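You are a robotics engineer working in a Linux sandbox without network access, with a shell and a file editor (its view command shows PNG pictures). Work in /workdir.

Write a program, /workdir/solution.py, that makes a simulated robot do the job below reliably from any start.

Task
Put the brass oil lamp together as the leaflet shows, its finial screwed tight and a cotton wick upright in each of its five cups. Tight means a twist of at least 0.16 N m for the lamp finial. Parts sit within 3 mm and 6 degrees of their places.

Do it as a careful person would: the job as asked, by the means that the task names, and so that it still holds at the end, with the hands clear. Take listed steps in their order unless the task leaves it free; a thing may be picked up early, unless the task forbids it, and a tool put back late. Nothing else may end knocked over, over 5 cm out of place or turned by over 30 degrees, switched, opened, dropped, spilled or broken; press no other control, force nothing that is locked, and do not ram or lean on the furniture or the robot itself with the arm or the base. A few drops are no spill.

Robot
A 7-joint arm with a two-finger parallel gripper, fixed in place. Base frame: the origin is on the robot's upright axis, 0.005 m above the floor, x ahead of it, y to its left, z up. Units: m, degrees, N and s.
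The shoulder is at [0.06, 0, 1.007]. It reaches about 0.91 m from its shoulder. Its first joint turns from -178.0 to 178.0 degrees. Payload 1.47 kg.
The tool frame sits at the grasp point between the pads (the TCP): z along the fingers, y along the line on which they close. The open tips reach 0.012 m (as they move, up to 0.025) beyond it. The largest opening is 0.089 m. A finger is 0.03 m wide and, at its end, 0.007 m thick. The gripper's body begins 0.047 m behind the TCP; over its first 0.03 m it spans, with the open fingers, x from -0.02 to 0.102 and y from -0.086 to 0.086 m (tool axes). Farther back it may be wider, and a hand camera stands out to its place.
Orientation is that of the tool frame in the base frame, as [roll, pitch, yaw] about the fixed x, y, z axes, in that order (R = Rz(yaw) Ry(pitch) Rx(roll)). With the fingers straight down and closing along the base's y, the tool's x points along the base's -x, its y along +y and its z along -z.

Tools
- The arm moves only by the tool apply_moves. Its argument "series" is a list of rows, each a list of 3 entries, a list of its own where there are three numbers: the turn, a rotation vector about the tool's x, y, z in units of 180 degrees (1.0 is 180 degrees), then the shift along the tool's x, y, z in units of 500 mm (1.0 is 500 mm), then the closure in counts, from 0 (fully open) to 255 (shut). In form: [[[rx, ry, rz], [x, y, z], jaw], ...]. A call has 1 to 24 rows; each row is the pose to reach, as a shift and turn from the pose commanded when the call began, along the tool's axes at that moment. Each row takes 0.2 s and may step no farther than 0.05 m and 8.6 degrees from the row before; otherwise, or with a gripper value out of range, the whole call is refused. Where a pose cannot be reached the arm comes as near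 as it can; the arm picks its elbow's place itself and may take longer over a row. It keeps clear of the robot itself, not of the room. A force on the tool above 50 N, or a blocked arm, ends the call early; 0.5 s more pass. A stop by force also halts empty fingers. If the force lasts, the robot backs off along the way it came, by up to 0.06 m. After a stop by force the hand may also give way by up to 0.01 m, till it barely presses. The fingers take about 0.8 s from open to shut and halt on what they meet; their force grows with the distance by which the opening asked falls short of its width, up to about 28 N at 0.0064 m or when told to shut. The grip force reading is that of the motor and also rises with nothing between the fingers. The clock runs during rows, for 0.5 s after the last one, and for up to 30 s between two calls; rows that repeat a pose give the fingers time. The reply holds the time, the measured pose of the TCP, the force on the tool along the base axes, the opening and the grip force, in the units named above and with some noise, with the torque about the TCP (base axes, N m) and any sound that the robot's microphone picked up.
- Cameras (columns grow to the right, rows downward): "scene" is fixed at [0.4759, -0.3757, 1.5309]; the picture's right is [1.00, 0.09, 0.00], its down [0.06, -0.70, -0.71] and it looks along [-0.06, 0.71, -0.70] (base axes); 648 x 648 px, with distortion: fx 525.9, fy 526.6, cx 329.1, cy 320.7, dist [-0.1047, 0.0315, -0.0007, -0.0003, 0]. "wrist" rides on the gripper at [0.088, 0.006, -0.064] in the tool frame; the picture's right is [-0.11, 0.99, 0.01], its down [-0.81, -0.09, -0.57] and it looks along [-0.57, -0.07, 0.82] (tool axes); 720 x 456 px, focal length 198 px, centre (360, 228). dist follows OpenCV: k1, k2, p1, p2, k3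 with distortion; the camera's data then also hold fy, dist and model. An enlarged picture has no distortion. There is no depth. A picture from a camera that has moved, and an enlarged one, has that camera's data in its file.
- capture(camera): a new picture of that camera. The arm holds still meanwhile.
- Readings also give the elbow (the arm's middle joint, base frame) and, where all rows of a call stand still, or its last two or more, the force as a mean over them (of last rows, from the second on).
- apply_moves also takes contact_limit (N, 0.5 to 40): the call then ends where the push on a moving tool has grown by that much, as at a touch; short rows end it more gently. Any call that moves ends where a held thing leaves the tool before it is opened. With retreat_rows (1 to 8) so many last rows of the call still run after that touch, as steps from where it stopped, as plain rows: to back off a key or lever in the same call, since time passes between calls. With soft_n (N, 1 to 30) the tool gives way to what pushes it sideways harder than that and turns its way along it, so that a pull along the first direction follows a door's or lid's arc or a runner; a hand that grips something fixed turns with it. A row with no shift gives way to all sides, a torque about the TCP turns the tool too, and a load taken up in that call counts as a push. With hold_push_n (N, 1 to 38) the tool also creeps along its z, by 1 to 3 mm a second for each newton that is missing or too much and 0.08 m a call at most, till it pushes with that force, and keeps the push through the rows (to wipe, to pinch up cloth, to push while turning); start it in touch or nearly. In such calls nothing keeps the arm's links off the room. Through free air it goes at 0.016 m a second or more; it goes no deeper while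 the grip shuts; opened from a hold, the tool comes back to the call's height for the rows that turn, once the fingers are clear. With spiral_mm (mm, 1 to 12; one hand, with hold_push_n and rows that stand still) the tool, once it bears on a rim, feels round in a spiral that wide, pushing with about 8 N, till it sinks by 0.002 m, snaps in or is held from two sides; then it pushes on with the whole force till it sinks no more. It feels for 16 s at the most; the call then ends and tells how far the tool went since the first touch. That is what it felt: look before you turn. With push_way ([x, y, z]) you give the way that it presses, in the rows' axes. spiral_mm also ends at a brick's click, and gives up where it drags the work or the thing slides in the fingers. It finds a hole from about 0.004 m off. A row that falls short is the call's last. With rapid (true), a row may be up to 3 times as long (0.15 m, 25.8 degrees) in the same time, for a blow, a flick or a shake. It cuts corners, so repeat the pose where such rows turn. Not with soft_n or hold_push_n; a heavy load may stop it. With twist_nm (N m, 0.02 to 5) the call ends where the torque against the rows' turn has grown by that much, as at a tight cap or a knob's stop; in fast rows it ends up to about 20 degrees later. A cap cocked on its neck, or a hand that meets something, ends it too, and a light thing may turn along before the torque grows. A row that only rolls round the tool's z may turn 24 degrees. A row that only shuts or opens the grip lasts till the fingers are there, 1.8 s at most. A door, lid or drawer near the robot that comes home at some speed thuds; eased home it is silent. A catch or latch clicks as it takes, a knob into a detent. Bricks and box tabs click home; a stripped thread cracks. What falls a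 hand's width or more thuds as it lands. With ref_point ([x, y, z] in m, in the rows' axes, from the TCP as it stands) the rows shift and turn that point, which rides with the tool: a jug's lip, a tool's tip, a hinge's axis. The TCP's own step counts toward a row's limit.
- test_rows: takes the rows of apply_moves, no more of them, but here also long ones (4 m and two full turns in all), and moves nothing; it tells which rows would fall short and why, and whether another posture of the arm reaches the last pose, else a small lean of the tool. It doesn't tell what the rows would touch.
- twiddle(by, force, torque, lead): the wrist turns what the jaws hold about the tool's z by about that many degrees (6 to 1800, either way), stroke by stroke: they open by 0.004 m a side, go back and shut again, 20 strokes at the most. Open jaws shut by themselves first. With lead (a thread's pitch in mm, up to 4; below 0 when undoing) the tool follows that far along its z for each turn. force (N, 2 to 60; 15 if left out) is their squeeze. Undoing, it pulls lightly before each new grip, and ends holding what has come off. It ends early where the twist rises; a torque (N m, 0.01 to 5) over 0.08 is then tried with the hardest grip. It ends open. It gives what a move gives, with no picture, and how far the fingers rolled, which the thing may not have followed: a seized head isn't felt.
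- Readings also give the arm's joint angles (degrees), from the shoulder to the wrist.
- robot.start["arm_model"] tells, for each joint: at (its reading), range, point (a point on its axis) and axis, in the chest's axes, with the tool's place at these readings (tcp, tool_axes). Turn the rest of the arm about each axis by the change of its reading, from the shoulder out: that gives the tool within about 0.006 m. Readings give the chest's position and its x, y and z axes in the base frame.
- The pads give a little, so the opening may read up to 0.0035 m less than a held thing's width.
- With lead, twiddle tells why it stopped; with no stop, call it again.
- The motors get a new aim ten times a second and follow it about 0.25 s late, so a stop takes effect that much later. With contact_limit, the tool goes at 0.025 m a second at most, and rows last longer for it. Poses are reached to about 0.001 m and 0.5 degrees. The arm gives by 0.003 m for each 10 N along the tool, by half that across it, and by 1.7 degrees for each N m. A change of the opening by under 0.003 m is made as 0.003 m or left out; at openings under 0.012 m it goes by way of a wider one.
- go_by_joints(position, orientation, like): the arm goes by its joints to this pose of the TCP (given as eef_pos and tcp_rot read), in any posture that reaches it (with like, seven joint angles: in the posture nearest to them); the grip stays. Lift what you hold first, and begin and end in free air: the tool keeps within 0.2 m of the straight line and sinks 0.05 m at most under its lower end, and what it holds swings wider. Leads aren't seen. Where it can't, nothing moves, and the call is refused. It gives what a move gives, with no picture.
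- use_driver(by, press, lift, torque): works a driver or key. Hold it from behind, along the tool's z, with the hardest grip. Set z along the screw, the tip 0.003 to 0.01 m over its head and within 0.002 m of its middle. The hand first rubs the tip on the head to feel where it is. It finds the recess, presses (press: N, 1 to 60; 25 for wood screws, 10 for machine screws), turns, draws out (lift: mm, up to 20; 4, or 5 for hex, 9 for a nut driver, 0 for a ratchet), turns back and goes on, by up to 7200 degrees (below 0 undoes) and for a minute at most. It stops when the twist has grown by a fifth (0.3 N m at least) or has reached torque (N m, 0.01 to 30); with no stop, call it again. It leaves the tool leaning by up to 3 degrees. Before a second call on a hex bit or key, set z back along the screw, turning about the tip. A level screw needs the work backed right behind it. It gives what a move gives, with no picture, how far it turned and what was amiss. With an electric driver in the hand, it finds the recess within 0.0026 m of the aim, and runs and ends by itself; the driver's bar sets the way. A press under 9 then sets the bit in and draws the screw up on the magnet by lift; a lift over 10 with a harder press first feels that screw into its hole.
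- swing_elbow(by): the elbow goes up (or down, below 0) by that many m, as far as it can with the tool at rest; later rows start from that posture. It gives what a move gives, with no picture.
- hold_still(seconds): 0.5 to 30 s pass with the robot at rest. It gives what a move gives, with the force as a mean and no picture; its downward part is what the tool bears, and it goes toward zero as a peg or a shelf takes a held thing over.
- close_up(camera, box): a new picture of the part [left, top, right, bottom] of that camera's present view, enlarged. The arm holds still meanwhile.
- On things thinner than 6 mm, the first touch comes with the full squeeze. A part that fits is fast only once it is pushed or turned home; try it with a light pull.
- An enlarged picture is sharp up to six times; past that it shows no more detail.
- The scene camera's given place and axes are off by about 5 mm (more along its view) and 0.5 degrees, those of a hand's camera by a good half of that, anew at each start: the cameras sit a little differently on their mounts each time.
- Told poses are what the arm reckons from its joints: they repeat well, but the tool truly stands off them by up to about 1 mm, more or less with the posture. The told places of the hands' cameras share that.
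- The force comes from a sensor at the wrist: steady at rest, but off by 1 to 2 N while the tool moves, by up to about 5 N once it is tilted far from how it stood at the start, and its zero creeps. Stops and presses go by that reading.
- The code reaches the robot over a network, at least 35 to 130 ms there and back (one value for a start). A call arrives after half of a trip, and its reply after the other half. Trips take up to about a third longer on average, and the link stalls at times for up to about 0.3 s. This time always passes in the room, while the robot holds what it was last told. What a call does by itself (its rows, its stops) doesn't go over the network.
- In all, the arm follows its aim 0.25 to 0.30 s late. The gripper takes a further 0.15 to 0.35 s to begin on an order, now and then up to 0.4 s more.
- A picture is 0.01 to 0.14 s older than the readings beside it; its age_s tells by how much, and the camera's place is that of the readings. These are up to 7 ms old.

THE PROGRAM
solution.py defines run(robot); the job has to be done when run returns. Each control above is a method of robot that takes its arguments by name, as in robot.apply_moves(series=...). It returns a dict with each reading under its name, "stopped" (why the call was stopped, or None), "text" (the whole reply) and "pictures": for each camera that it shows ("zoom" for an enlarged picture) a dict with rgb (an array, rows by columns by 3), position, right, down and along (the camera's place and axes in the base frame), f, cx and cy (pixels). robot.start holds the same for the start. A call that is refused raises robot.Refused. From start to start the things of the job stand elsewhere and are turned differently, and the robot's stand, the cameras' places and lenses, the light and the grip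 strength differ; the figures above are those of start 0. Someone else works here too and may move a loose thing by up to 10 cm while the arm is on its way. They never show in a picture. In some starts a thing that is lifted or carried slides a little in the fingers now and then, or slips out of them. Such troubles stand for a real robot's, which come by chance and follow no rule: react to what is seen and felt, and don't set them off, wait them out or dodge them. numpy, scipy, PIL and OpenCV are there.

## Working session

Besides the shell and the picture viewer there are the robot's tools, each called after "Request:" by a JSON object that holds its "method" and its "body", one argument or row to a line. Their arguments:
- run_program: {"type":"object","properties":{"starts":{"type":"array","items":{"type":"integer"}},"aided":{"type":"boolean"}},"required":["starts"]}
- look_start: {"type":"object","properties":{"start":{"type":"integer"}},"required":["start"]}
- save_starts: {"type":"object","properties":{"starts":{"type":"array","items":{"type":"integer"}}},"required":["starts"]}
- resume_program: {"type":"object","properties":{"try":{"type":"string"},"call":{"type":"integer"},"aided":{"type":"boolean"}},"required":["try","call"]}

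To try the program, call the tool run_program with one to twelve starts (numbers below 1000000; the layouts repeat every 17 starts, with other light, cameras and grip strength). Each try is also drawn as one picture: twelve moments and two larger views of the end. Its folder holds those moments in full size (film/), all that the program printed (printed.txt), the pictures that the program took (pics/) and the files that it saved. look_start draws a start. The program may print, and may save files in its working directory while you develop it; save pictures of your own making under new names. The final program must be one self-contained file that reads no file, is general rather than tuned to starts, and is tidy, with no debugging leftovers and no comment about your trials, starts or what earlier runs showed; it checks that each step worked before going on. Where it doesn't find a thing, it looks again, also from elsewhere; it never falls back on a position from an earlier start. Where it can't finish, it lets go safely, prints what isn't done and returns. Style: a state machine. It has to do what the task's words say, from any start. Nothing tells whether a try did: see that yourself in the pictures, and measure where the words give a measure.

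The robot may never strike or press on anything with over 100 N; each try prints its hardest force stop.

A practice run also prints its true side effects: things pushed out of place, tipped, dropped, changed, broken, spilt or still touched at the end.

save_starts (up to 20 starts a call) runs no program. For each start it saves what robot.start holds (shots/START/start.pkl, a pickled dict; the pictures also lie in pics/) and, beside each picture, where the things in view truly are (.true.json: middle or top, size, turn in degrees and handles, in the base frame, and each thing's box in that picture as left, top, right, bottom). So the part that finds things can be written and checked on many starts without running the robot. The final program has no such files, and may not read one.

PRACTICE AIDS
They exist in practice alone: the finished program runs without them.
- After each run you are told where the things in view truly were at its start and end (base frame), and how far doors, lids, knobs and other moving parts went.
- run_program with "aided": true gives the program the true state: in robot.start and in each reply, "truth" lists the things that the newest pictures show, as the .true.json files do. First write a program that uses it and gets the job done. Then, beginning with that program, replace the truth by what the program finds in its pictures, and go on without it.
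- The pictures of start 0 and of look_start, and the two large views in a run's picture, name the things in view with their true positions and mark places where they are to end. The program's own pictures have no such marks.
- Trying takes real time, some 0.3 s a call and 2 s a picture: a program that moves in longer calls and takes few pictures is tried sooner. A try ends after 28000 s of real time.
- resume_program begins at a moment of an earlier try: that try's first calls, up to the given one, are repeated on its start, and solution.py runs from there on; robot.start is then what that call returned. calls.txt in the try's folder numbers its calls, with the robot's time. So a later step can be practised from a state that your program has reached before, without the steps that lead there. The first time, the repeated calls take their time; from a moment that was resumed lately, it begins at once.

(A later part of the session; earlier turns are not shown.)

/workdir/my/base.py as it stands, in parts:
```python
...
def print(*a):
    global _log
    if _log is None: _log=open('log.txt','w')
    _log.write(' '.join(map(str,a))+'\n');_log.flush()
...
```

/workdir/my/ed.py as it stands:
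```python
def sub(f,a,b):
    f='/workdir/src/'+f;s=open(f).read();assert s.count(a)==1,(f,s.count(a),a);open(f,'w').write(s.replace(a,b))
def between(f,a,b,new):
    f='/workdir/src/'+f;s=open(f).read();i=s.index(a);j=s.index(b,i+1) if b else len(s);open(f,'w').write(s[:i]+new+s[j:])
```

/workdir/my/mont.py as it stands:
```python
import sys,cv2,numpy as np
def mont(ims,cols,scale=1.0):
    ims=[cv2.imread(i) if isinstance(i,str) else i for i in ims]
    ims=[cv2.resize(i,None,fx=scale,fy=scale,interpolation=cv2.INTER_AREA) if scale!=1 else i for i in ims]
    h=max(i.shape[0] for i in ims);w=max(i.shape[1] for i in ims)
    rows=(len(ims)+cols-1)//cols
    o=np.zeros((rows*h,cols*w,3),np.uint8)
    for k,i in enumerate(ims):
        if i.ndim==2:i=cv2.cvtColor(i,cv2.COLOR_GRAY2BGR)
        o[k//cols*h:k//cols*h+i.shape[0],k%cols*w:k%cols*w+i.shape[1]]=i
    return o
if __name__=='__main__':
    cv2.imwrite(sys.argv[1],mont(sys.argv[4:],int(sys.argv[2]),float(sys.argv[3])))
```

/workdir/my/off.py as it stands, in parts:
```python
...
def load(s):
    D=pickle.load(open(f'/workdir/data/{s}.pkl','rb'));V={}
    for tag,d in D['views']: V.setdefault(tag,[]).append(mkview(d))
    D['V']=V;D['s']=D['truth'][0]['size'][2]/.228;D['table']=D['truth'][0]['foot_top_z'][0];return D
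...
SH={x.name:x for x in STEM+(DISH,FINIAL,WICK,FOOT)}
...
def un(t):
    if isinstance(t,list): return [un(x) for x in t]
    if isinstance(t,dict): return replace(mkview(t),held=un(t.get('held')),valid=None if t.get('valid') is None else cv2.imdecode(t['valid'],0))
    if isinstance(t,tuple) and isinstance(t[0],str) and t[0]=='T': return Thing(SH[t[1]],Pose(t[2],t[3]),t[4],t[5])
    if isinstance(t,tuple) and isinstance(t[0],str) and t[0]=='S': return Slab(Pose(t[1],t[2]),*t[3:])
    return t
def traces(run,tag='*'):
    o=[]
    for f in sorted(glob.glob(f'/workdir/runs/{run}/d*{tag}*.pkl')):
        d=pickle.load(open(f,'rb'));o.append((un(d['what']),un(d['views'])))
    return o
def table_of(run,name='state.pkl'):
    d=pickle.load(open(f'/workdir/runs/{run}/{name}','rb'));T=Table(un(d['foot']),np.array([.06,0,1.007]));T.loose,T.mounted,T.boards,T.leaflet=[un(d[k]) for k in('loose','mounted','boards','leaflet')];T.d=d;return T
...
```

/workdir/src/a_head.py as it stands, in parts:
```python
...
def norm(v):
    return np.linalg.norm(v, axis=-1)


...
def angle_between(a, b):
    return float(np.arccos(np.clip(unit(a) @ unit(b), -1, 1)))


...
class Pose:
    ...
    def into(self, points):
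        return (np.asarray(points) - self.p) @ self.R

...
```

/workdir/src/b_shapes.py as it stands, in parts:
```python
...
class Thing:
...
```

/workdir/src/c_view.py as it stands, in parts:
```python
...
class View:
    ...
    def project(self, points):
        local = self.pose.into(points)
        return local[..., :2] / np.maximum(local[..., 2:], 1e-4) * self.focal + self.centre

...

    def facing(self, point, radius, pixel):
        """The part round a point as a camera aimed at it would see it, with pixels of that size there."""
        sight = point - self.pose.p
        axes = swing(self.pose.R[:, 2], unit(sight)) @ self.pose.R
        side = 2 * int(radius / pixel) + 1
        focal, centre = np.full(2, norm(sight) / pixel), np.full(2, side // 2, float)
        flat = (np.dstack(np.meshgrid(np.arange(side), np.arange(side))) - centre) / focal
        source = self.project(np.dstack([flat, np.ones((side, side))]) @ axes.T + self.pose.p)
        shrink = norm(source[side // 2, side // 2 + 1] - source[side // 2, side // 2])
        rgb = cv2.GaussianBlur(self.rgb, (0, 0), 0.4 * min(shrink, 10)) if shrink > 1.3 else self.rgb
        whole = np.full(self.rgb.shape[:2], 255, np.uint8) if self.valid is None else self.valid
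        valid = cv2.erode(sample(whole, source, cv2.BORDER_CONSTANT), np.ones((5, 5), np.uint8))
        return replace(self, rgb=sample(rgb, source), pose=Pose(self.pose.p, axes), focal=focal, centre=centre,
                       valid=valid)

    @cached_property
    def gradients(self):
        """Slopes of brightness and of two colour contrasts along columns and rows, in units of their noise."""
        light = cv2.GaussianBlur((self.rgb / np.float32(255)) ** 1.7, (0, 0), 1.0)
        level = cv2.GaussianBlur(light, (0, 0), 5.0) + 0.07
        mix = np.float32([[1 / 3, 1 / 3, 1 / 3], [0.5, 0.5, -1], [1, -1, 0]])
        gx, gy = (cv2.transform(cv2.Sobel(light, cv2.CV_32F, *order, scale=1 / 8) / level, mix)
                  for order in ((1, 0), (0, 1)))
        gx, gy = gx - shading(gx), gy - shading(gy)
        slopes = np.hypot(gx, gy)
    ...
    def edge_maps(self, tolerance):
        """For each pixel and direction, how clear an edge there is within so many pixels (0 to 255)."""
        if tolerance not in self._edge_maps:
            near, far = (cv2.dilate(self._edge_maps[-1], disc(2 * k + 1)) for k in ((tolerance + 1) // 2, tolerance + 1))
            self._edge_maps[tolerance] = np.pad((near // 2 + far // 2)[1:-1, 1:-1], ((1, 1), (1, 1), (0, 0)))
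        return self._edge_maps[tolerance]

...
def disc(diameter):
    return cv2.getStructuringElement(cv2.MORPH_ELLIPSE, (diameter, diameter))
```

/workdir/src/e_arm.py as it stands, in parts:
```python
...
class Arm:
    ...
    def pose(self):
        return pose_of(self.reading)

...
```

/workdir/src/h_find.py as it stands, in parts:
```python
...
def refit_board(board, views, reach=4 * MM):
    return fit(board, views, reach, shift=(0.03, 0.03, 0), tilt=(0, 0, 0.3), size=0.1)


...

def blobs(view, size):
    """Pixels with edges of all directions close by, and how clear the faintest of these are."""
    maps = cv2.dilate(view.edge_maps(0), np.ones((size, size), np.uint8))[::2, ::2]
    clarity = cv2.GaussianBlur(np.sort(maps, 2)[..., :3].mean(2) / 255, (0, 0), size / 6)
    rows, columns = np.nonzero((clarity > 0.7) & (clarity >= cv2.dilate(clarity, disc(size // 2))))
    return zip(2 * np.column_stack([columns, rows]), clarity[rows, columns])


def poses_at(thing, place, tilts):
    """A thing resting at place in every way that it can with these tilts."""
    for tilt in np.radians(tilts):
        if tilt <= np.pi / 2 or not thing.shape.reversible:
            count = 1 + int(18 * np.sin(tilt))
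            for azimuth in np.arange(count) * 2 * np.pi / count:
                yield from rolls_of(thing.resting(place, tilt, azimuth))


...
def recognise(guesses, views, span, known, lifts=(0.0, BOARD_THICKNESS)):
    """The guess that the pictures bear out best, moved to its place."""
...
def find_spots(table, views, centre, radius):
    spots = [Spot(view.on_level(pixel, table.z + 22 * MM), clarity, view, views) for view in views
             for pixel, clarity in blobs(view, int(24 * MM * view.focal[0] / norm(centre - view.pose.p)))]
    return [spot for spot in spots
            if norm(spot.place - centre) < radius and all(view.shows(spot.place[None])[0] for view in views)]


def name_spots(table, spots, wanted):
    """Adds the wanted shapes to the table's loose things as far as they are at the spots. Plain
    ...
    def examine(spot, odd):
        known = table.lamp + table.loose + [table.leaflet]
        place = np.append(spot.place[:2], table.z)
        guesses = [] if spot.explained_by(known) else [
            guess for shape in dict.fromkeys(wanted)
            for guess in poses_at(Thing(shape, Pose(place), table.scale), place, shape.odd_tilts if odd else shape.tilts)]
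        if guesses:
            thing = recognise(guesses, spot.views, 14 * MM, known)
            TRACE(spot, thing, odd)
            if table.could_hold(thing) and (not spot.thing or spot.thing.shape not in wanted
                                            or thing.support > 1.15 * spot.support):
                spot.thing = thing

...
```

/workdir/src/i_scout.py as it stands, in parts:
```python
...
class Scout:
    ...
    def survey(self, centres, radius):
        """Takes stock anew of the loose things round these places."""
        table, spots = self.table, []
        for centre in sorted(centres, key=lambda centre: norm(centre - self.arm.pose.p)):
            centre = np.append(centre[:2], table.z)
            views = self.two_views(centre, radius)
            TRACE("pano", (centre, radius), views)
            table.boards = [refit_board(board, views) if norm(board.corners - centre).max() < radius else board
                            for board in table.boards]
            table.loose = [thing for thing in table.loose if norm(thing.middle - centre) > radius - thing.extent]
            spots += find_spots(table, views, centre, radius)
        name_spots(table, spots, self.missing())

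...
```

Request:
{"method": "run_program", "body": {
  "starts": [4,21,38],
  "aided": true
}}

```text
start 4: the program ran to its end; ended at 625 s after 80 calls; force stops 0; side effects: none; picture: runs/029_start4/film.png
truly, at the start (base frame, m): lamp foot middle [0.458, 0.007, 0.843], turned 64.0 degrees; lamp bell middle [0.495, 0.418, 0.764], turned 64.0 degrees; wide lamp collar middle [0.464, 0.262, 0.755], turned 121.0 degrees; lamp vase middle [0.401, 0.364, 0.774], turned 96.0 degrees; narrow lamp collar middle [0.617, 0.356, 0.755], turned 60.0 degrees; lamp neck middle [0.391, 0.423, 0.762], turned 35.0 degrees; lamp oil dish middle [0.475, -0.186, 0.765], turned 177.0 degrees; cotton wick middle [0.444, -0.11, 0.762], turned -39.0 degrees; cotton wick middle [0.247, -0.091, 0.743], turned 84.0 degrees; cotton wick middle [0.335, -0.277, 0.762], turned 17.0 degrees; cotton wick middle [0.284, -0.16, 0.762], turned 160.0 degrees; cotton wick middle [0.372, -0.255, 0.762], turned 151.0 degrees; lamp finial middle [0.309, 0.273, 0.762], turned -145.0 degrees; lamp stem board middle [0.469, 0.32, 0.742], turned -87.0 degrees; oil lamp leaflet middle [0.752, 0.045, 0.862], turned -86.0 degrees; lamp wick board middle [0.409, -0.219, 0.742], turned -96.0 degrees
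truly, at the end (base frame, m): lamp foot middle [0.458, 0.007, 0.843], turned 64.0 degrees; lamp bell middle [0.495, 0.418, 0.764], turned 64.0 degrees; wide lamp collar middle [0.464, 0.262, 0.755], turned 121.0 degrees; lamp vase middle [0.401, 0.364, 0.774], turned 96.0 degrees; narrow lamp collar middle [0.617, 0.356, 0.755], turned 60.0 degrees; lamp neck middle [0.391, 0.423, 0.762], turned 35.0 degrees; lamp oil dish middle [0.475, -0.186, 0.765], turned 177.0 degrees; cotton wick middle [0.444, -0.11, 0.762], turned -39.0 degrees; cotton wick middle [0.247, -0.091, 0.743], turned 84.0 degrees; cotton wick middle [0.335, -0.277, 0.762], turned 17.0 degrees; cotton wick middle [0.284, -0.16, 0.762], turned 160.0 degrees; cotton wick middle [0.372, -0.255, 0.762], turned 151.0 degrees; lamp finial middle [0.309, 0.273, 0.762], turned -145.0 degrees; lamp stem board middle [0.469, 0.32, 0.742], turned -87.0 degrees; oil lamp leaflet middle [0.752, 0.045, 0.862], turned -86.0 degrees; lamp wick board middle [0.409, -0.219, 0.742], turned -96.0 degrees
3), 90, 84.0)
None cotton wick ((0.247, -0.091, 0.743), 90, 84.0) -> ((0.335, -0.277, 0.762), 0, 17.0)
None cotton wick ((0.335, -0.277, 0.762), 0, 17.0) -> ((0.284, -0.16, 0.762), 0, 160.0)
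None cotton wick ((0.284, -0.16, 0.762), 0, 160.0) -> ((0.372, -0.255, 0.762), 0, 151.0)
None cotton wick ((0.372, -0.255, 0.762), 0, 151.0) -> ((0.444, -0.11, 0.762), 0, -39.0)
None cotton wick ((0.444, -0.11, 0.762), 0, -39.0) -> ((0.247, -0.091, 0.743), 90, 84.0)
None cotton wick ((0.247, -0.091, 0.743), 90, 84.0) -> ((0.335, -0.277, 0.762), 0, 17.0)
None cotton wick ((0.335, -0.277, 0.762), 0, 17.0) -> ((0.284, -0.16, 0.762), 0, 160.0)
None cotton wick ((0.284, -0.16, 0.762), 0, 160.0) -> ((0.372, -0.255, 0.762), 0, 151.0)
None cotton wick ((0.372, -0.255, 0.762), 0, 151.0) -> ((0.444, -0.11, 0.762), 0, -39.0)
None cotton wick ((0.444, -0.11, 0.762), 0, -39.0) -> ((0.247, -0.091, 0.743), 90, 84.0)
None cotton wick ((0.247, -0.091, 0.743), 90, 84.0) -> ((0.335, -0.277, 0.762), 0, 17.0)
None cotton wick ((0.335, -0.277, 0.762), 0, 17.0) -> ((0.284, -0.16, 0.762), 0, 160.0)
None cotton wick ((0.284, -0.16, 0.762), 0, 160.0) -> ((0.372, -0.255, 0.762), 0, 151.0)
None cotton wick ((0.372, -0.255, 0.762), 0, 151.0) -> ((0.444, -0.11, 0.762), 0, -39.0)
None cotton wick ((0.444, -0.11, 0.762), 0, -39.0) -> ((0.247, -0.091, 0.743), 90, 84.0)
None cotton wick ((0.247, -0.091, 0.743), 90, 84.0) -> ((0.335, -0.277, 0.762), 0, 17.0)
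None cotton wick ((0.335, -0.277, 0.762), 0, 17.0) -> ((0.284, -0.16, 0.762), 0, 160.0)
None cotton wick ((0.284, -0.16, 0.762), 0, 160.0) -> ((0.372, -0.255, 0.762), 0, 151.0)
None cotton wick ((0.372, -0.255, 0.762), 0, 151.0) -> ((0.444, -0.11, 0.762), 0, -39.0)
None cotton wick ((0.444, -0.11, 0.762), 0, -39.0) -> ((0.247, -0.091, 0.743), 90, 84.0)
None cotton wick ((0.247, -0.091, 0.743), 90, 84.0) -> ((0.335, -0.277, 0.762), 0, 17.0)
None cotton wick ((0.335, -0.277, 0.762), 0, 17.0) -> ((0.284, -0.16, 0.762), 0, 160.0)
None cotton wick ((0.284, -0.16, 0.762), 0, 160.0) -> ((0.372, -0.255, 0.762), 0, 151.0)
None cotton wick ((0.372, -0.255, 0.762), 0, 151.0) -> ((0.444, -0.11, 0.762), 0, -39.0)
None cotton wick ((0.444, -0.11, 0.762), 0, -39.0) -> ((0.247, -0.091, 0.743), 90, 84.0)
None cotton wick ((0.247, -0.091, 0.743), 90, 84.0) -> ((0.335, -0.277, 0.762), 0, 17.0)
None cotton wick ((0.335, -0.277, 0.762), 0, 17.0) -> ((0.284, -0.16, 0.762), 0, 160.0)
None cotton wick ((0.284, -0.16, 0.762), 0, 160.0) -> ((0.372, -0.255, 0.762), 0, 151.0)

start 21: the program ran to its end; ended at 625 s after 80 calls; force stops 0; side effects: none; picture: runs/029_start21/film.png
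truly, at the start (base frame, m): lamp foot middle [0.458, 0.007, 0.843], turned 64.0 degrees; lamp bell middle [0.495, 0.418, 0.764], turned 64.0 degrees; wide lamp collar middle [0.464, 0.262, 0.755], turned 121.0 degrees; lamp vase middle [0.401, 0.364, 0.774], turned 96.0 degrees; narrow lamp collar middle [0.617, 0.356, 0.755], turned 60.0 degrees; lamp neck middle [0.391, 0.423, 0.762], turned 35.0 degrees; lamp oil dish middle [0.475, -0.186, 0.765], turned 177.0 degrees; cotton wick middle [0.444, -0.11, 0.762], turned -39.0 degrees; cotton wick middle [0.247, -0.091, 0.743], turned 84.0 degrees; cotton wick middle [0.335, -0.277, 0.762], turned 17.0 degrees; cotton wick middle [0.284, -0.16, 0.762], turned 160.0 degrees; cotton wick middle [0.372, -0.255, 0.762], turned 151.0 degrees; lamp finial middle [0.309, 0.273, 0.762], turned -145.0 degrees; lamp wick board middle [0.409, -0.219, 0.742], turned -96.0 degrees; oil lamp leaflet middle [0.752, 0.045, 0.862], turned -86.0 degrees; lamp stem board middle [0.469, 0.32, 0.742], turned -87.0 degrees
truly, at the end (base frame, m): lamp foot middle [0.458, 0.007, 0.843], turned 64.0 degrees; lamp bell middle [0.495, 0.418, 0.764], turned 64.0 degrees; wide lamp collar middle [0.464, 0.262, 0.755], turned 121.0 degrees; lamp vase middle [0.401, 0.364, 0.774], turned 96.0 degrees; narrow lamp collar middle [0.617, 0.356, 0.755], turned 60.0 degrees; lamp neck middle [0.391, 0.423, 0.762], turned 35.0 degrees; lamp oil dish middle [0.475, -0.186, 0.765], turned 177.0 degrees; cotton wick middle [0.444, -0.11, 0.762], turned -39.0 degrees; cotton wick middle [0.247, -0.091, 0.743], turned 84.0 degrees; cotton wick middle [0.335, -0.277, 0.762], turned 17.0 degrees; cotton wick middle [0.284, -0.16, 0.762], turned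 160.0 degrees; cotton wick middle [0.372, -0.255, 0.762], turned 151.0 degrees; lamp finial middle [0.309, 0.273, 0.762], turned -145.0 degrees; lamp wick board middle [0.409, -0.219, 0.742], turned -96.0 degrees; oil lamp leaflet middle [0.752, 0.045, 0.862], turned -86.0 degrees; lamp stem board middle [0.469, 0.32, 0.742], turned -87.0 degrees
3), 90, 84.0)
None cotton wick ((0.247, -0.091, 0.743), 90, 84.0) -> ((0.335, -0.277, 0.762), 0, 17.0)
None cotton wick ((0.335, -0.277, 0.762), 0, 17.0) -> ((0.284, -0.16, 0.762), 0, 160.0)
None cotton wick ((0.284, -0.16, 0.762), 0, 160.0) -> ((0.372, -0.255, 0.762), 0, 151.0)
None cotton wick ((0.372, -0.255, 0.762), 0, 151.0) -> ((0.444, -0.11, 0.762), 0, -39.0)
None cotton wick ((0.444, -0.11, 0.762), 0, -39.0) -> ((0.247, -0.091, 0.743), 90, 84.0)
None cotton wick ((0.247, -0.091, 0.743), 90, 84.0) -> ((0.335, -0.277, 0.762), 0, 17.0)
None cotton wick ((0.335, -0.277, 0.762), 0, 17.0) -> ((0.284, -0.16, 0.762), 0, 160.0)
None cotton wick ((0.284, -0.16, 0.762), 0, 160.0) -> ((0.372, -0.255, 0.762), 0, 151.0)
None cotton wick ((0.372, -0.255, 0.762), 0, 151.0) -> ((0.444, -0.11, 0.762), 0, -39.0)
None cotton wick ((0.444, -0.11, 0.762), 0, -39.0) -> ((0.247, -0.091, 0.743), 90, 84.0)
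None cotton wick ((0.247, -0.091, 0.743), 90, 84.0) -> ((0.335, -0.277, 0.762), 0, 17.0)
None cotton wick ((0.335, -0.277, 0.762), 0, 17.0) -> ((0.284, -0.16, 0.762), 0, 160.0)
None cotton wick ((0.284, -0.16, 0.762), 0, 160.0) -> ((0.372, -0.255, 0.762), 0, 151.0)
None cotton wick ((0.372, -0.255, 0.762), 0, 151.0) -> ((0.444, -0.11, 0.762), 0, -39.0)
None cotton wick ((0.444, -0.11, 0.762), 0, -39.0) -> ((0.247, -0.091, 0.743), 90, 84.0)
None cotton wick ((0.247, -0.091, 0.743), 90, 84.0) -> ((0.335, -0.277, 0.762), 0, 17.0)
None cotton wick ((0.335, -0.277, 0.762), 0, 17.0) -> ((0.284, -0.16, 0.762), 0, 160.0)
None cotton wick ((0.284, -0.16, 0.762), 0, 160.0) -> ((0.372, -0.255, 0.762), 0, 151.0)
None cotton wick ((0.372, -0.255, 0.762), 0, 151.0) -> ((0.444, -0.11, 0.762), 0, -39.0)
None cotton wick ((0.444, -0.11, 0.762), 0, -39.0) -> ((0.247, -0.091, 0.743), 90, 84.0)
None cotton wick ((0.247, -0.091, 0.743), 90, 84.0) -> ((0.335, -0.277, 0.762), 0, 17.0)
None cotton wick ((0.335, -0.277, 0.762), 0, 17.0) -> ((0.284, -0.16, 0.762), 0, 160.0)
None cotton wick ((0.284, -0.16, 0.762), 0, 160.0) -> ((0.372, -0.255, 0.762), 0, 151.0)
None cotton wick ((0.372, -0.255, 0.762), 0, 151.0) -> ((0.444, -0.11, 0.762), 0, -39.0)
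None cotton wick ((0.444, -0.11, 0.762), 0, -39.0) -> ((0.247, -0.091, 0.743), 90, 84.0)
None cotton wick ((0.247, -0.091, 0.743), 90, 84.0) -> ((0.335, -0.277, 0.762), 0, 17.0)
None cotton wick ((0.335, -0.277, 0.762), 0, 17.0) -> ((0.284, -0.16, 0.762), 0, 160.0)
None cotton wick ((0.284, -0.16, 0.762), 0, 160.0) -> ((0.372, -0.255, 0.762), 0, 151.0)

start 38: the program ran to its end; ended at 630 s after 80 calls; force stops 0; side effects: none; picture: runs/029_start38/film.png
truly, at the start (base frame, m): lamp foot middle [0.458, 0.007, 0.843], turned 64.0 degrees; lamp bell middle [0.495, 0.418, 0.764], turned 64.0 degrees; wide lamp collar middle [0.464, 0.262, 0.755], turned 121.0 degrees; lamp vase middle [0.401, 0.364, 0.774], turned 96.0 degrees; narrow lamp collar middle [0.617, 0.356, 0.755], turned 60.0 degrees; lamp neck middle [0.391, 0.423, 0.762], turned 35.0 degrees; lamp oil dish middle [0.475, -0.186, 0.765], turned 177.0 degrees; cotton wick middle [0.444, -0.11, 0.762], turned -39.0 degrees; cotton wick middle [0.247, -0.091, 0.743], turned 84.0 degrees; cotton wick middle [0.335, -0.277, 0.762], turned 17.0 degrees; cotton wick middle [0.284, -0.16, 0.762], turned 160.0 degrees; cotton wick middle [0.372, -0.255, 0.762], turned 151.0 degrees; lamp finial middle [0.309, 0.273, 0.762], turned -145.0 degrees; lamp stem board middle [0.469, 0.32, 0.742], turned -87.0 degrees; oil lamp leaflet middle [0.752, 0.045, 0.862], turned -86.0 degrees
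truly, at the end (base frame, m): lamp foot middle [0.458, 0.007, 0.843], turned 64.0 degrees; lamp bell middle [0.495, 0.418, 0.764], turned 64.0 degrees; wide lamp collar middle [0.464, 0.262, 0.755], turned 121.0 degrees; lamp vase middle [0.401, 0.364, 0.774], turned 96.0 degrees; narrow lamp collar middle [0.617, 0.356, 0.755], turned 60.0 degrees; lamp neck middle [0.391, 0.423, 0.762], turned 35.0 degrees; lamp oil dish middle [0.475, -0.186, 0.765], turned 177.0 degrees; cotton wick middle [0.444, -0.11, 0.762], turned -39.0 degrees; cotton wick middle [0.247, -0.091, 0.743], turned 84.0 degrees; cotton wick middle [0.335, -0.277, 0.762], turned 17.0 degrees; cotton wick middle [0.284, -0.16, 0.762], turned 160.0 degrees; cotton wick middle [0.372, -0.255, 0.762], turned 151.0 degrees; lamp finial middle [0.309, 0.273, 0.762], turned -145.0 degrees; lamp stem board middle [0.469, 0.32, 0.742], turned -87.0 degrees; oil lamp leaflet middle [0.752, 0.045, 0.862], turned -86.0 degrees
3), 90, 84.0)
None cotton wick ((0.247, -0.091, 0.743), 90, 84.0) -> ((0.335, -0.277, 0.762), 0, 17.0)
None cotton wick ((0.335, -0.277, 0.762), 0, 17.0) -> ((0.284, -0.16, 0.762), 0, 160.0)
None cotton wick ((0.284, -0.16, 0.762), 0, 160.0) -> ((0.372, -0.255, 0.762), 0, 151.0)
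None cotton wick ((0.372, -0.255, 0.762), 0, 151.0) -> ((0.444, -0.11, 0.762), 0, -39.0)
None cotton wick ((0.444, -0.11, 0.762), 0, -39.0) -> ((0.247, -0.091, 0.743), 90, 84.0)
None cotton wick ((0.247, -0.091, 0.743), 90, 84.0) -> ((0.335, -0.277, 0.762), 0, 17.0)
None cotton wick ((0.335, -0.277, 0.762), 0, 17.0) -> ((0.284, -0.16, 0.762), 0, 160.0)
None cotton wick ((0.284, -0.16, 0.762), 0, 160.0) -> ((0.372, -0.255, 0.762), 0, 151.0)
None cotton wick ((0.372, -0.255, 0.762), 0, 151.0) -> ((0.444, -0.11, 0.762), 0, -39.0)
None cotton wick ((0.444, -0.11, 0.762), 0, -39.0) -> ((0.247, -0.091, 0.743), 90, 84.0)
None cotton wick ((0.247, -0.091, 0.743), 90, 84.0) -> ((0.335, -0.277, 0.762), 0, 17.0)
None cotton wick ((0.335, -0.277, 0.762), 0, 17.0) -> ((0.284, -0.16, 0.762), 0, 160.0)
None cotton wick ((0.284, -0.16, 0.762), 0, 160.0) -> ((0.372, -0.255, 0.762), 0, 151.0)
None cotton wick ((0.372, -0.255, 0.762), 0, 151.0) -> ((0.444, -0.11, 0.762), 0, -39.0)
None cotton wick ((0.444, -0.11, 0.762), 0, -39.0) -> ((0.247, -0.091, 0.743), 90, 84.0)
None cotton wick ((0.247, -0.091, 0.743), 90, 84.0) -> ((0.335, -0.277, 0.762), 0, 17.0)
None cotton wick ((0.335, -0.277, 0.762), 0, 17.0) -> ((0.284, -0.16, 0.762), 0, 160.0)
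None cotton wick ((0.284, -0.16, 0.762), 0, 160.0) -> ((0.372, -0.255, 0.762), 0, 151.0)
None cotton wick ((0.372, -0.255, 0.762), 0, 151.0) -> ((0.444, -0.11, 0.762), 0, -39.0)
None cotton wick ((0.444, -0.11, 0.762), 0, -39.0) -> ((0.247, -0.091, 0.743), 90, 84.0)
None cotton wick ((0.247, -0.091, 0.743), 90, 84.0) -> ((0.335, -0.277, 0.762), 0, 17.0)
None cotton wick ((0.335, -0.277, 0.762), 0, 17.0) -> ((0.284, -0.16, 0.762), 0, 160.0)
None cotton wick ((0.284, -0.16, 0.762), 0, 160.0) -> ((0.372, -0.255, 0.762), 0, 151.0)
None cotton wick ((0.372, -0.255, 0.762), 0, 151.0) -> ((0.444, -0.11, 0.762), 0, -39.0)
None cotton wick ((0.444, -0.11, 0.762), 0, -39.0) -> ((0.247, -0.091, 0.743), 90, 84.0)
None cotton wick ((0.247, -0.091, 0.743), 90, 84.0) -> ((0.335, -0.277, 0.762), 0, 17.0)
None cotton wick ((0.335, -0.277, 0.762), 0, 17.0) -> ((0.284, -0.16, 0.762), 0, 160.0)
None cotton wick ((0.284, -0.16, 0.762), 0, 160.0) -> ((0.372, -0.255, 0.762), 0, 151.0)
```

```bash
cd /workdir && cat > solution.py <<'E'
import numpy as np
from scipy.spatial.transform import Rotation
def run(robot):
    R=Rotation.from_euler("xyz",robot.start["tcp_rot"],degrees=True).as_matrix()
    def look(tag):
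        o={}
        for cam in("scene","wrist"):
            for t in robot.capture(camera=cam)["truth"]:
                if 'finial' in t['name'] or 'stem board' in t['name']: o[t['name'][5:9]]=(t['centre'],t.get('tilt'),t['yaw'])
        print(tag,o)
    look('start')
    robot.apply_moves(series=[[[0,0,0],[0,0,0],255]]);look('shut')
    robot.hold_still(seconds=3);look('wait')
    robot.apply_moves(series=[[[0,0,0],(R.T@[0,0,.0125*k/.5]).tolist(),255] for k in(1,2,3,4,4)]);look('lift')
    for k in range(4):
        r=robot.hold_still(seconds=2+k*4);look('wait'+' thud'*('thud' in r['text']))
E
```

```text
(no output)
```

Request:
{"method": "resume_program", "body": {
  "try": "028_start4",
  "call": 96,
  "aided": true
}}

```text
start 4: the program ran to its end; ended at 122 s after 23 calls; force stops 0; side effects: samai finial on the floor; samai bell is still touched; picture: runs/030_start4/film.png
truly, at the start (base frame, m): lamp foot middle [0.458, 0.007, 0.843], turned 64.0 degrees; lamp bell middle [0.495, 0.418, 0.764], turned 64.0 degrees; wide lamp collar middle [0.464, 0.262, 0.755], turned 121.0 degrees; lamp vase middle [0.401, 0.364, 0.774], turned 96.0 degrees; narrow lamp collar middle [0.617, 0.356, 0.755], turned 60.0 degrees; lamp neck middle [0.391, 0.423, 0.762], turned 35.0 degrees; lamp oil dish middle [0.475, -0.186, 0.765], turned 177.0 degrees; cotton wick middle [0.444, -0.11, 0.762], turned -39.0 degrees; cotton wick middle [0.247, -0.091, 0.743], turned 84.0 degrees; cotton wick middle [0.335, -0.277, 0.762], turned 17.0 degrees; cotton wick middle [0.284, -0.16, 0.762], turned 160.0 degrees; cotton wick middle [0.372, -0.255, 0.762], turned 151.0 degrees; lamp finial middle [0.309, 0.273, 0.762], turned -145.0 degrees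; lamp stem board middle [0.469, 0.32, 0.742], turned -87.0 degrees; oil lamp leaflet middle [0.752, 0.045, 0.862], turned -86.0 degrees; lamp wick board middle [0.409, -0.219, 0.742], turned -96.0 degrees
truly, at the end (base frame, m): lamp foot middle [0.458, 0.007, 0.843], turned 64.0 degrees; lamp bell middle [0.495, 0.417, 0.814], turned 64.0 degrees; wide lamp collar middle [0.464, 0.262, 0.755], turned 121.0 degrees; lamp vase middle [0.401, 0.364, 0.774], turned 96.0 degrees; narrow lamp collar middle [0.617, 0.356, 0.755], turned 60.0 degrees; lamp neck middle [0.391, 0.423, 0.762], turned 35.0 degrees; lamp oil dish middle [0.475, -0.186, 0.765], turned 177.0 degrees; cotton wick middle [0.444, -0.11, 0.762], turned -39.0 degrees; cotton wick middle [0.247, -0.091, 0.743], turned 84.0 degrees; cotton wick middle [0.284, -0.16, 0.762], turned 160.0 degrees; lamp stem board middle [0.469, 0.32, 0.742], turned -87.0 degrees
start {'fini': ([0.309, 0.273, 0.762], 90, -145.0), 'stem': ([0.469, 0.32, 0.742], 0, -87.0)}
shut {'fini': ([0.214, 0.292, 0.545], 69, 175.0), 'stem': ([0.469, 0.32, 0.742], 0, -87.0)}
wait {'stem': ([0.469, 0.32, 0.742], 0, -87.0)}
lift {'stem': ([0.469, 0.32, 0.742], 0, -87.0)}
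wait {'stem': ([0.469, 0.32, 0.742], 0, -87.0)}
wait {'stem': ([0.469, 0.32, 0.742], 0, -87.0)}
wait {'stem': ([0.469, 0.32, 0.742], 0, -87.0)}
wait {'stem': ([0.469, 0.32, 0.742], 0, -87.0)}
```

```bash
cd /workdir && cat > /tmp/t.py <<'E'
exec(open('/workdir/my/off.py').read())
import resource
rss=lambda:resource.getrusage(resource.RUSAGE_SELF).ru_maxrss//1024
T=table_of('026_start3',[os.path.basename(f) for f in sorted(glob.glob('/workdir/runs/026_start3/state*.pkl'))][0]);T.loose=[];T.mounted=[]
spots=[];t0=time.process_time();VV=[]
for (c,r),V in traces('028_start3','pano'):
    print([v.size for v in V],rss())
    spots+=find_spots(T,V,c,r);VV+=V;print(len(spots),rss(),time.process_time()-t0)
name_spots(T,spots,PARTS);print(rss(),time.process_time()-t0,[list(v._edge_maps) for v in VV])
for t in T.loose: print(t.shape.name,t.middle*1000,round(t.tilt/DEG),round(t.support,2))
E
python3 /tmp/t.py; free -m; tail -3 runs/028_start3/log.txt | cut -c1-200; tail -2 runs/028_start3/calls.txt; cat runs/028_start3/printed.txt | tail -3; dmesg 2>/dev/null | tail -3; cat /sys/fs/cgroup/memory.events /sys/fs/cgroup/memory.max /sys/fs/cgroup/memory.peak 2>/dev/null; df -h /workdir | tail -1
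```

```text
[array([1491, 1281]), array([1592, 1325])] 136
44 441 1.5036937310000003
[array([1565, 1335]), array([1494, 1284])] 441
79 605 2.734630719
858 10.863963421 [[-1, 0, 4, 1, 5, 3, 2], [-1, 0, 4, 1, 2, 3], [-1, 0, 4, 1, 3, 2], [-1, 0, 4, 1, 2, 3]]
finial [ 45.43 477.39 773.05] 90 0.64
oil dish [566.42 184.79 776.8 ] 0 0.74
neck [ 76.34 609.87 774.  ] 0 0.8
narrow collar [191.65 723.5  766.98] 0 0.89
wick [500.27  -7.5  773.53] 0 0.89
bell [173.37 617.39 775.87] 0 0.91
wick [417.33  21.99 773.53] 0 0.82
wick [424.74 100.67 773.53] 0 0.85
wick [428.53 271.77 761.53] 0 0.71
wick [314.72 120.18 761.53] 0 0.63
wide collar [160.83 464.74 766.98] 0 0.86
vase [333.05 677.3  765.16] 107 0.83
               total        used        free      shared  buff/cache   available
Mem:            3984         312        3509          13         394        3671
Swap:              0           0           0
[40s]  STATE ('search', 29.6)
[65s] 8 pano (array([0.51, 0.14, 0.75]), 0.3)
[91s] 9 pano (array([0.15, 0.54, 0.75]), 0.3)
90 53.1 s close_up
91 53.2 s close_up
/dev/vda        252G  5.6G   76G   7% /
```

```bash
cd /workdir && cat my/t8.py my/par.sh; echo ------; cat my/t9.py; echo -----; cat my/t3.py; ls runs/025_start20 runs/023_start4 runs/027_start0 | tr '\n' ' '; ls data | tr '\n' ' '
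```

```text
exec(open('my/off.py').read())
G=pickle.load(open('data/gt.pkl','rb'));TR=[]
def TRACE(*a): TR.append(a)
for r in sys.argv[1:]:
    r=os.path.basename(r);s=int(r.split('start')[1])%17;T=table_of(r);T.loose=[];T.mounted=[];t=time.time();TR.clear()
    GT=[Thing(SH[n],Pose(p,R),T.scale) for n,p,R in G[s]]
    sp=[x for (c,rad),V in traces(r,'pano')[:2] for x in find_spots(T,V,c,rad)];name_spots(T,sp,PARTS)
    cl=[max([x.clarity for x in sp if norm((x.place-g.middle)[:2])<g.extent+.005],default=0) for g in GT]
    fl=[x.clarity for x in sp if not x.explained_by(GT+T.lamp+[T.leaflet])]
    print(r,'t',round(time.time()-t,1),len(sp),len(TR),'clar',np.sort(cl)[:2],np.sort(fl)[-3:],'sup',np.array([u.support for u in T.loose]),'rej',np.sort([u.support for p,u,a in TR if not any(norm(u.middle-g.middle)<.008 for g in GT)])[-3:])
    for g in GT:
        c=[u for u in T.loose if u.shape is g.shape and norm(u.middle-g.middle)<.005]
        if not c: print('   MISS',g.shape.name,round(g.tilt/DEG),[(u.shape.name,round(u.support,2),round(u.tilt/DEG)) for p,u,a in TR if norm(p.place-g.middle)<.04]);continue
        a=angle_between(c[0].axis,g.axis)/DEG
        if min(a,180-a if g.shape.reversible else 999)>8: print('   TILT',g.shape.name,round(g.tilt/DEG),round(c[0].tilt/DEG),round(a),round(c[0].support,2))
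    for u in T.loose:
        if not any(u.shape is g.shape and norm(u.middle-g.middle)<.005 for g in GT): print('   FALSE',u.shape.name,u.support,u.middle*1000,u.tilt/DEG)
    sys.stdout.flush()
#!/bin/bash
export OMP_NUM_THREADS=1 OPENBLAS_NUM_THREADS=1
f=$1;shift;a=("$@");n=${#a[@]};h=$(((n+1)/2))
python3 $f ${a[@]:0:$h} > /tmp/o1 2>&1 &
python3 $f ${a[@]:$h} > /tmp/o2 2>&1
wait;cat /tmp/o1 /tmp/o2
------
import sys;A=sys.argv[1:];sys.argv=sys.argv[:1]
exec(open('my/t3.py').read())
def rel(u): return round((np.angle(complex(*u.axis[:2])*np.exp(-1j*K.bearing(u.middle))))/DEG)
for s in map(int,A):
    K,T,P,sc=setup(s);h=SEAT_HEIGHT*sc
    def why(u,goals,sill,two=True):
        print(s,u.shape.name,'tilt',round(u.tilt/DEG),'reach',K.reach(u.middle).round(2),'axis az rel',rel(u),end=' ');t=time.time()
        r=P.plan(u,goals,np.zeros(7),sill);show(s,u,r,t)
        if not r and two:
            mids=[u.resting(p,u.tilt,K.bearing(p)+a*DEG) for p in T.free_places(u) for a in (-100,100)]
            r=P.plan(u,mids,np.zeros(7));show(s,u,r,t)
            if r:
                m=r[2].thing;T.loose.remove(u);print(rel(m),end=' ');show(s,m,P.plan(m,goals,np.zeros(7),sill),t);T.loose.append(u)
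        print(round(time.time()-t,1))
    for sh in STEM+(DISH,FINIAL):
        u=[x for x in T.loose if x.shape is sh][0];goal=u.at(T.foot.pose.shifted(UP*h));sill=-.02 if sh is FINIAL else 0
        if u.tilt>.5: why(u,[goal],sill)
        T.loose.remove(u);T.mounted.append(u.at(Pose(UP*h)));h+=u.height
    dish=T.lamp[-2]
    for u in list(T.loose):
      for d in (.002,.005):
        if u.tilt>.5: why(u,[u.at(dish.pose.shifted((c+UP*CUP_FLOOR)*sc+UP*d)) for c in CUP_PLACES],(CUP_RIM-CUP_FLOOR)*sc-d-.0005)
-----
exec(open('my/off.py').read());exec(open('my/aid.py').read())
G=pickle.load(open('data/gt.pkl','rb'))
def lean_of(g): a=g.held.axis;return round(np.degrees(np.arctan2(a[0],-a[2])))
def show(s,u,r,t):
    if r is None: print(f'{u.shape.name[:4]}({u.tilt/DEG:.0f},r{K.reach(u.middle):.2f}):NONE',end=' ');return
    g,a,b=r;print(f'{u.shape.name[:4]}'+(f'({u.tilt/DEG:.0f})' if u.tilt>.1 else '')+f':{lean_of(g)}/{g.cost:.1f},{a.cost:.1f},{b.cost:.1f}',end=' ')
def setup(s):
    D=pickle.load(open(f'data/{s}.pkl','rb'));S=pickle.load(open(f'shots/{s}/start.pkl','rb'));K=Kinematics(S);sc=D['truth'][0]['size'][2]/.228
    T=Table(true_thing(D['truth'][0],sc),K.shoulder);furnish(T,D['more'])
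    T.loose=[Thing(SH[n],Pose(p,R),sc) for n,p,R in G[s]];return K,T,Planner(K,T),sc
for s in map(int,sys.argv[1:]):
    K,T,P,sc=setup(s);h=SEAT_HEIGHT*sc;print(s,end=' ')
    for sh in STEM+(DISH,FINIAL):
        u=[x for x in T.loose if x.shape is sh][0];goal=u.at(T.foot.pose.shifted(UP*h))
        t=time.time();show(s,u,P.plan(u,[goal],np.zeros(7),-.02 if sh is FINIAL else 0),t)
        T.loose.remove(u);T.mounted.append(u.at(Pose(UP*h)));h+=u.height
    dish=T.lamp[-2]
    for u in T.loose:
        r=P.plan(u,[u.at(dish.pose.shifted((c+UP*CUP_FLOOR)*sc+UP*.002)) for c in CUP_PLACES],np.zeros(7),(CUP_RIM-CUP_FLOOR)*sc-.0025)
        if r is None or u.tilt>.1: show(s,u,r,t)
    print(flush=True)
runs/023_start4: calls.txt film film.png o.pkl pics printed.txt solution.py  runs/025_start20: calls.txt d001_foot.pkl d002_foot.pkl d003_foot.pkl d004_foot.pkl d005_foot.pkl d006_leafwide.pkl d007_leaflet.pkl d008_leafwide.pkl d009_leaflet.pkl d010_pano.pkl d011_pano.pkl film film.png log.txt pics printed.txt solution.py state.pkl  runs/027_start0: calls.txt film film.png log.txt pics printed.txt solution.py 0.pkl 1.pkl 10.pkl 11.pkl 12.pkl 13.pkl 14.pkl 15.pkl 16.pkl 17.pkl 2.pkl 3.pkl 4.pkl 5.pkl 6.pkl 7.pkl 8.pkl 9.pkl cal.pkl gt.pkl 
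```

```bash
cd /workdir && cp -r src src_028 && cat > my/t8.py <<'E'
exec(open('my/off.py').read())
import resource
G=pickle.load(open('data/gt.pkl','rb'));TR=[]
def TRACE(*a): TR.append((a[0].place,a[1]))
for r in sys.argv[1:]:
    r=os.path.basename(r);s=int(r.split('start')[1])%17;T=table_of(r,os.path.basename(sorted(glob.glob(f'runs/{r}/state*.pkl'))[0]));T.loose=[];T.mounted=[];t=time.time();TR.clear()
    GT=[Thing(SH[n],Pose(p,R),T.scale) for n,p,R in G[s]];sp=[]
    for f in sorted(glob.glob(f'runs/{r}/d*pano.pkl'))[:2]:
        d=pickle.load(open(f,'rb'));sp+=find_spots(T,un(d['views']),*d['what']);del d
    name_spots(T,sp,PARTS)
    cl=[max([x.clarity for x in sp if norm((x.place-g.middle)[:2])<g.extent+.005],default=0) for g in GT]
    S=np.array([u.support for u in T.loose])
    print(r[:3],r[9:],'t',round(time.time()-t),len(sp),len(TR),'clar',np.sort(cl)[:1],'sup',np.sort(S)[:2],S.mean().round(2),'rej',np.sort([u.support for p,u in TR if not any(norm(u.middle-g.middle)<.008 for g in GT)])[-2:],resource.getrusage(resource.RUSAGE_SELF).ru_maxrss//1024)
    for g in GT:
        c=[u for u in T.loose if u.shape is g.shape and norm(u.middle-g.middle)<.005]
        if not c: print('   MISS',g.shape.name,round(g.tilt/DEG),[(u.shape.name,round(u.support,2),round(u.tilt/DEG)) for p,u in TR if norm(p-g.middle)<.04]);continue
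        a=angle_between(c[0].axis,g.axis)/DEG
        if min(a,180-a if g.shape.reversible else 999)>8: print('   TILT',g.shape.name,round(g.tilt/DEG),round(c[0].tilt/DEG),round(a),round(c[0].support,2))
    for u in T.loose:
        if not any(u.shape is g.shape and norm(u.middle-g.middle)<.005 for g in GT): print('   FALSE',u.shape.name,u.support,u.middle*1000,u.tilt/DEG)
    sys.stdout.flush()
E
bash my/par.sh my/t8.py runs/025_* runs/026_* runs/028_start{1,2,4,5,9}
```

```text
025 20 t 9 79 33 clar [0.9] sup [0.51 0.52] 0.73 rej [0.25 0.28] 672
025 22 t 9 77 42 clar [0.95] sup [0.69 0.71] 0.8 rej [0.26 0.26] 731
Traceback (most recent call last):
  File "/workdir/my/t8.py", line 6, in <module>
    r=os.path.basename(r);s=int(r.split('start')[1])%17;T=table_of(r,os.path.basename(sorted(glob.glob(f'runs/{r}/state*.pkl'))[0]));T.loose=[];T.mounted=[];t=time.time();TR.clear()
                                                                                      ~~~~~~~~~~~~~~~~~~~~~~~~~~~~~~~~~~~~~~~~~^^^
IndexError: list index out of range
026 0 t 8 79 34 clar [0.91] sup [0.47 0.5 ] 0.73 rej [0.25 0.31] 578
026 3 t 9 74 39 clar [0.95] sup [0.64 0.65] 0.8 rej [0.24 0.32] 860
026 6 t 9 71 40 clar [0.91] sup [0.43 0.47] 0.72 rej [0.81 0.84] 860
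   MISS bell 0 [('bell', 0.84, 0)]
   MISS wide collar 0 [('wide collar', 0.8, 0)]
   MISS vase 0 [('vase', 0.81, 0)]
   MISS narrow collar 0 [('narrow collar', 0.81, 0)]
   MISS neck 0 [('neck', 0.75, 0)]
   MISS finial 108 [('finial', 0.66, 109)]
   FALSE finial 0.6643292936905881 [ 69.21 571.59 745.72] 108.57027897001439
   FALSE neck 0.7495639456882508 [215.16 432.42 761.33] 0.0
   FALSE narrow collar 0.8089636052597651 [236.43 570.48 753.82] 0.0
   FALSE vase 0.8110653644800081 [163.19 552.87 773.85] 0.0
   FALSE bell 0.8404068782619363 [209.56 650.69 763.33] 0.0
   FALSE wide collar 0.7989122490295868 [322.61 488.24 753.82] 0.0
026 7 t 10 73 40 clar [0.91] sup [0.47 0.53] 0.73 rej [0.28 0.33] 860
028 1 t 6 75 15 clar [0.96] sup [0.66 0.72] 0.8 rej [0.22 0.26] 860
028 2 t 10 81 42 clar [0.91] sup [0.47 0.49] 0.75 rej [0.37 0.38] 860
028 4 t 7 76 15 clar [0.95] sup [0.57 0.7 ] 0.78 rej [0.25 0.27] 860
028 5 t 9 86 48 clar [0.97] sup [0.72 0.73] 0.83 rej [0.32 0.33] 860
028 9 t 7 73 23 clar [0.94] sup [0.65 0.67] 0.79 rej [0.23 0.24] 860
```

```bash
cd /workdir && L=$(for r in runs/025_* runs/026_start{0,3,7} runs/028_start{1,2,4,5,9}; do ls $r/state*.pkl >/dev/null 2>&1 && echo $r; done); echo $L > /tmp/L; python3 my/t8.py $(echo $L | tr ' ' '\n' | grep 025 | tail -n +3); python3 - <<'E'
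exec(open('/workdir/my/ed.py').read())
between('c_view.py','    def facing(self','    @cached_property\n    def gradients','''    def cropped(self, middle, half):
        """The part of the picture within so many pixels of middle. Large pictures are worked on part by part."""
        low, high = np.clip([middle - half, middle + half], [[0], [16]], [self.size - 16, self.size]).astype(int)
        window = np.s_[low[1]:high[1], low[0]:high[0]]
        return replace(self, rgb=self.rgb[window], centre=self.centre - low,
                       valid=None if self.valid is None else self.valid[window])

    def around(self, point, radius):
        return self.cropped(self.project(point), radius * self.focal / self.pose.into(point)[2])

    def halved(self):
        return replace(self, rgb=cv2.pyrDown(self.rgb), focal=self.focal / 2, centre=self.centre / 2,
                       valid=None if self.valid is None else cv2.pyrDown(self.valid))

''')
between('h_find.py','def blobs(','def poses_at','''def blobs(view, size, half=256):
    """Pixels with edges of all directions close by, and how clear the faintest of these are."""
    for cell in np.ndindex(*(view.size // (2 * half) + 1)):
        middle = (2 * np.array(cell) + 1) * half
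        part = view.cropped(middle, half + 2 * size)
        maps = cv2.dilate(part.edge_maps(0), np.ones((size, size), np.uint8))[::2, ::2]
        clarity = cv2.GaussianBlur(np.sort(maps, 2)[..., :3].mean(2) / 255, (0, 0), size / 6)
        for row, column in np.argwhere((clarity > 0.7) & (clarity >= cv2.dilate(clarity, disc(size // 2)))):
            pixel = 2 * np.array([column, row]) + view.centre - part.centre
            if abs(pixel - middle).max() <= half:
                yield pixel, clarity[row, column]


''')
sub('h_find.py','recognise(guesses, spot.views, 14 * MM, known)','recognise(guesses, [view.around(spot.place, 0.15) for view in spot.views], 14 * MM, known)')
sub('i_scout.py','''            table.boards = [refit_board(board, views) if''','''            coarse = [view.halved() for view in views]
            table.boards = [refit_board(board, coarse) if''')
E
echo; bash my/par.sh my/t8.py $(cat /tmp/L)
```

```text
025 24 t 8 55 29 clar [0.9] sup [0.42 0.52] 0.71 rej [0.34 0.42] 717
025 25 t 8 59 31 clar [0.9] sup [0.45 0.47] 0.71 rej [0.3 0.3] 717
025 26 t 6 81 18 clar [0.95] sup [0.56 0.64] 0.77 rej [0.09 0.09] 717
   MISS finial 89 [('finial', 0.64, 90)]
   FALSE finial 0.63597867778052 [203.54 685.56 766.43] 90.21157639031162
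025 31 t 6 74 14 clar [0.96] sup [0.59 0.63] 0.79 rej [0.23 0.31] 717
025 32 t 9 77 35 clar [0.91] sup [0.43 0.67] 0.76 rej [0.31 0.36] 736
025 36 t 10 93 47 clar [0.94] sup [0.47 0.54] 0.72 rej [0.4  0.47] 736
   TILT wick 0 9 9 0.47

025 20 t 16 77 33 clar [0.91] sup [0.49 0.52] 0.73 rej [0.27 0.28] 248
025 22 t 17 77 41 clar [0.94] sup [0.7  0.71] 0.8 rej [0.26 0.28] 263
025 24 t 16 57 32 clar [0.9] sup [0.42 0.52] 0.7 rej [0.33 0.42] 263
025 25 t 14 59 31 clar [0.89] sup [0.44 0.46] 0.71 rej [0.3  0.41] 263
025 26 t 9 79 17 clar [0.95] sup [0.55 0.64] 0.76 rej [0.09 0.09] 263
025 31 t 9 69 14 clar [0.95] sup [0.58 0.63] 0.79 rej [0.21 0.3 ] 263
025 32 t 17 78 35 clar [0.9] sup [0.43 0.67] 0.75 rej [0.31 0.48] 274
025 36 t 19 88 45 clar [0.93] sup [0.44 0.53] 0.72 rej [0.36 0.44] 274
026 0 t 15 77 33 clar [0.92] sup [0.46 0.5 ] 0.73 rej [0.26 0.33] 251
026 3 t 19 79 41 clar [0.94] sup [0.64 0.65] 0.79 rej [0.23 0.29] 258
026 7 t 18 71 40 clar [0.91] sup [0.45 0.53] 0.72 rej [0.32 0.33] 258
028 1 t 9 80 14 clar [0.96] sup [0.66 0.71] 0.8 rej [0.23 0.26] 258
028 2 t 17 78 36 clar [0.91] sup [0.47 0.5 ] 0.75 rej [0.36 0.38] 263
028 4 t 11 73 15 clar [0.95] sup [0.57 0.69] 0.78 rej [0.27 0.3 ] 263
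028 5 t 21 80 44 clar [0.96] sup [0.72 0.73] 0.82 rej [0.32 0.32] 269
028 9 t 13 71 24 clar [0.94] sup [0.66 0.68] 0.79 rej [0.24 0.25] 270
```

```bash
cd /workdir && grep -h -A1 " refused" runs/028_*/log.txt runs/027_*/log.txt | sed 's/^\[[0-9]*s\] *//; s/array//g; s/  */ /g' | grep -E "refused" | cut -c1-330 | uniq | awk '!s[$0]++' | head -50
```

```text
refused (([ 90., 15., 3., 95., 35., 25., -32.]), ([ 88., 4., 0., 138., 85., -73., -40.]))
refused (([ 22., 9., 3., 92., -32., 109., 132.]), ([-20., -54., -0., 159., 3., 23., -4.]))
SETBACK go_by_joints was refused: it found no way there; nothing moved
refused (([ 24., 9., 0., 93., -31., 109., 132.]), ([-19., -55., -0., 158., 3., 24., -4.]))
refused (([ 24., 9., 1., 93., -32., 109., 132.]), ([-20., -54., -0., 159., 3., 23., -4.]))
refused (([ 24., 9., 1., 93., -32., 109., 132.]), ([-19., -55., -0., 158., 3., 24., -4.]))
refused (([ 26., 9., -1., 93., -31., 109., 132.]), ([-18., -55., -0., 158., 3., 24., -4.]))
refused (([ 24., 9., 1., 93., -31., 109., 132.]), ([-20., -54., -0., 159., 3., 23., -4.]))
refused (([ 23., 9., 2., 93., -32., 109., 133.]), ([-19., -55., -0., 158., 3., 24., -4.]))
refused (([ 24., 9., 2., 93., -32., 109., 132.]), ([-20., -55., -0., 159., 3., 23., -4.]))
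refused (([ 22., 9., 3., 93., -32., 109., 132.]), ([-19., -55., -0., 158., 3., 24., -4.]))
refused (([ 24., 9., 2., 93., -31., 109., 132.]), ([-20., -55., -0., 159., 3., 23., -4.]))
refused (([ 25., 9., 0., 93., -31., 109., 132.]), ([-19., -55., -0., 158., 3., 23., -4.]))
refused (([ 70., -12., -6., 144., 57., -20., -48.]), ([ 23., 1., 0., 103., -26., 91., -60.]))
refused (([-113., -70., 109., 65., -30., 115., 96.]), ([ 36., -21., 0., 117., 0., 81., -0.]))
refused (([ 19., 5., -4., 105., -39., 25., 68.]), ([ 14., 5., 0., 132., -90., -77., 42.]))
```

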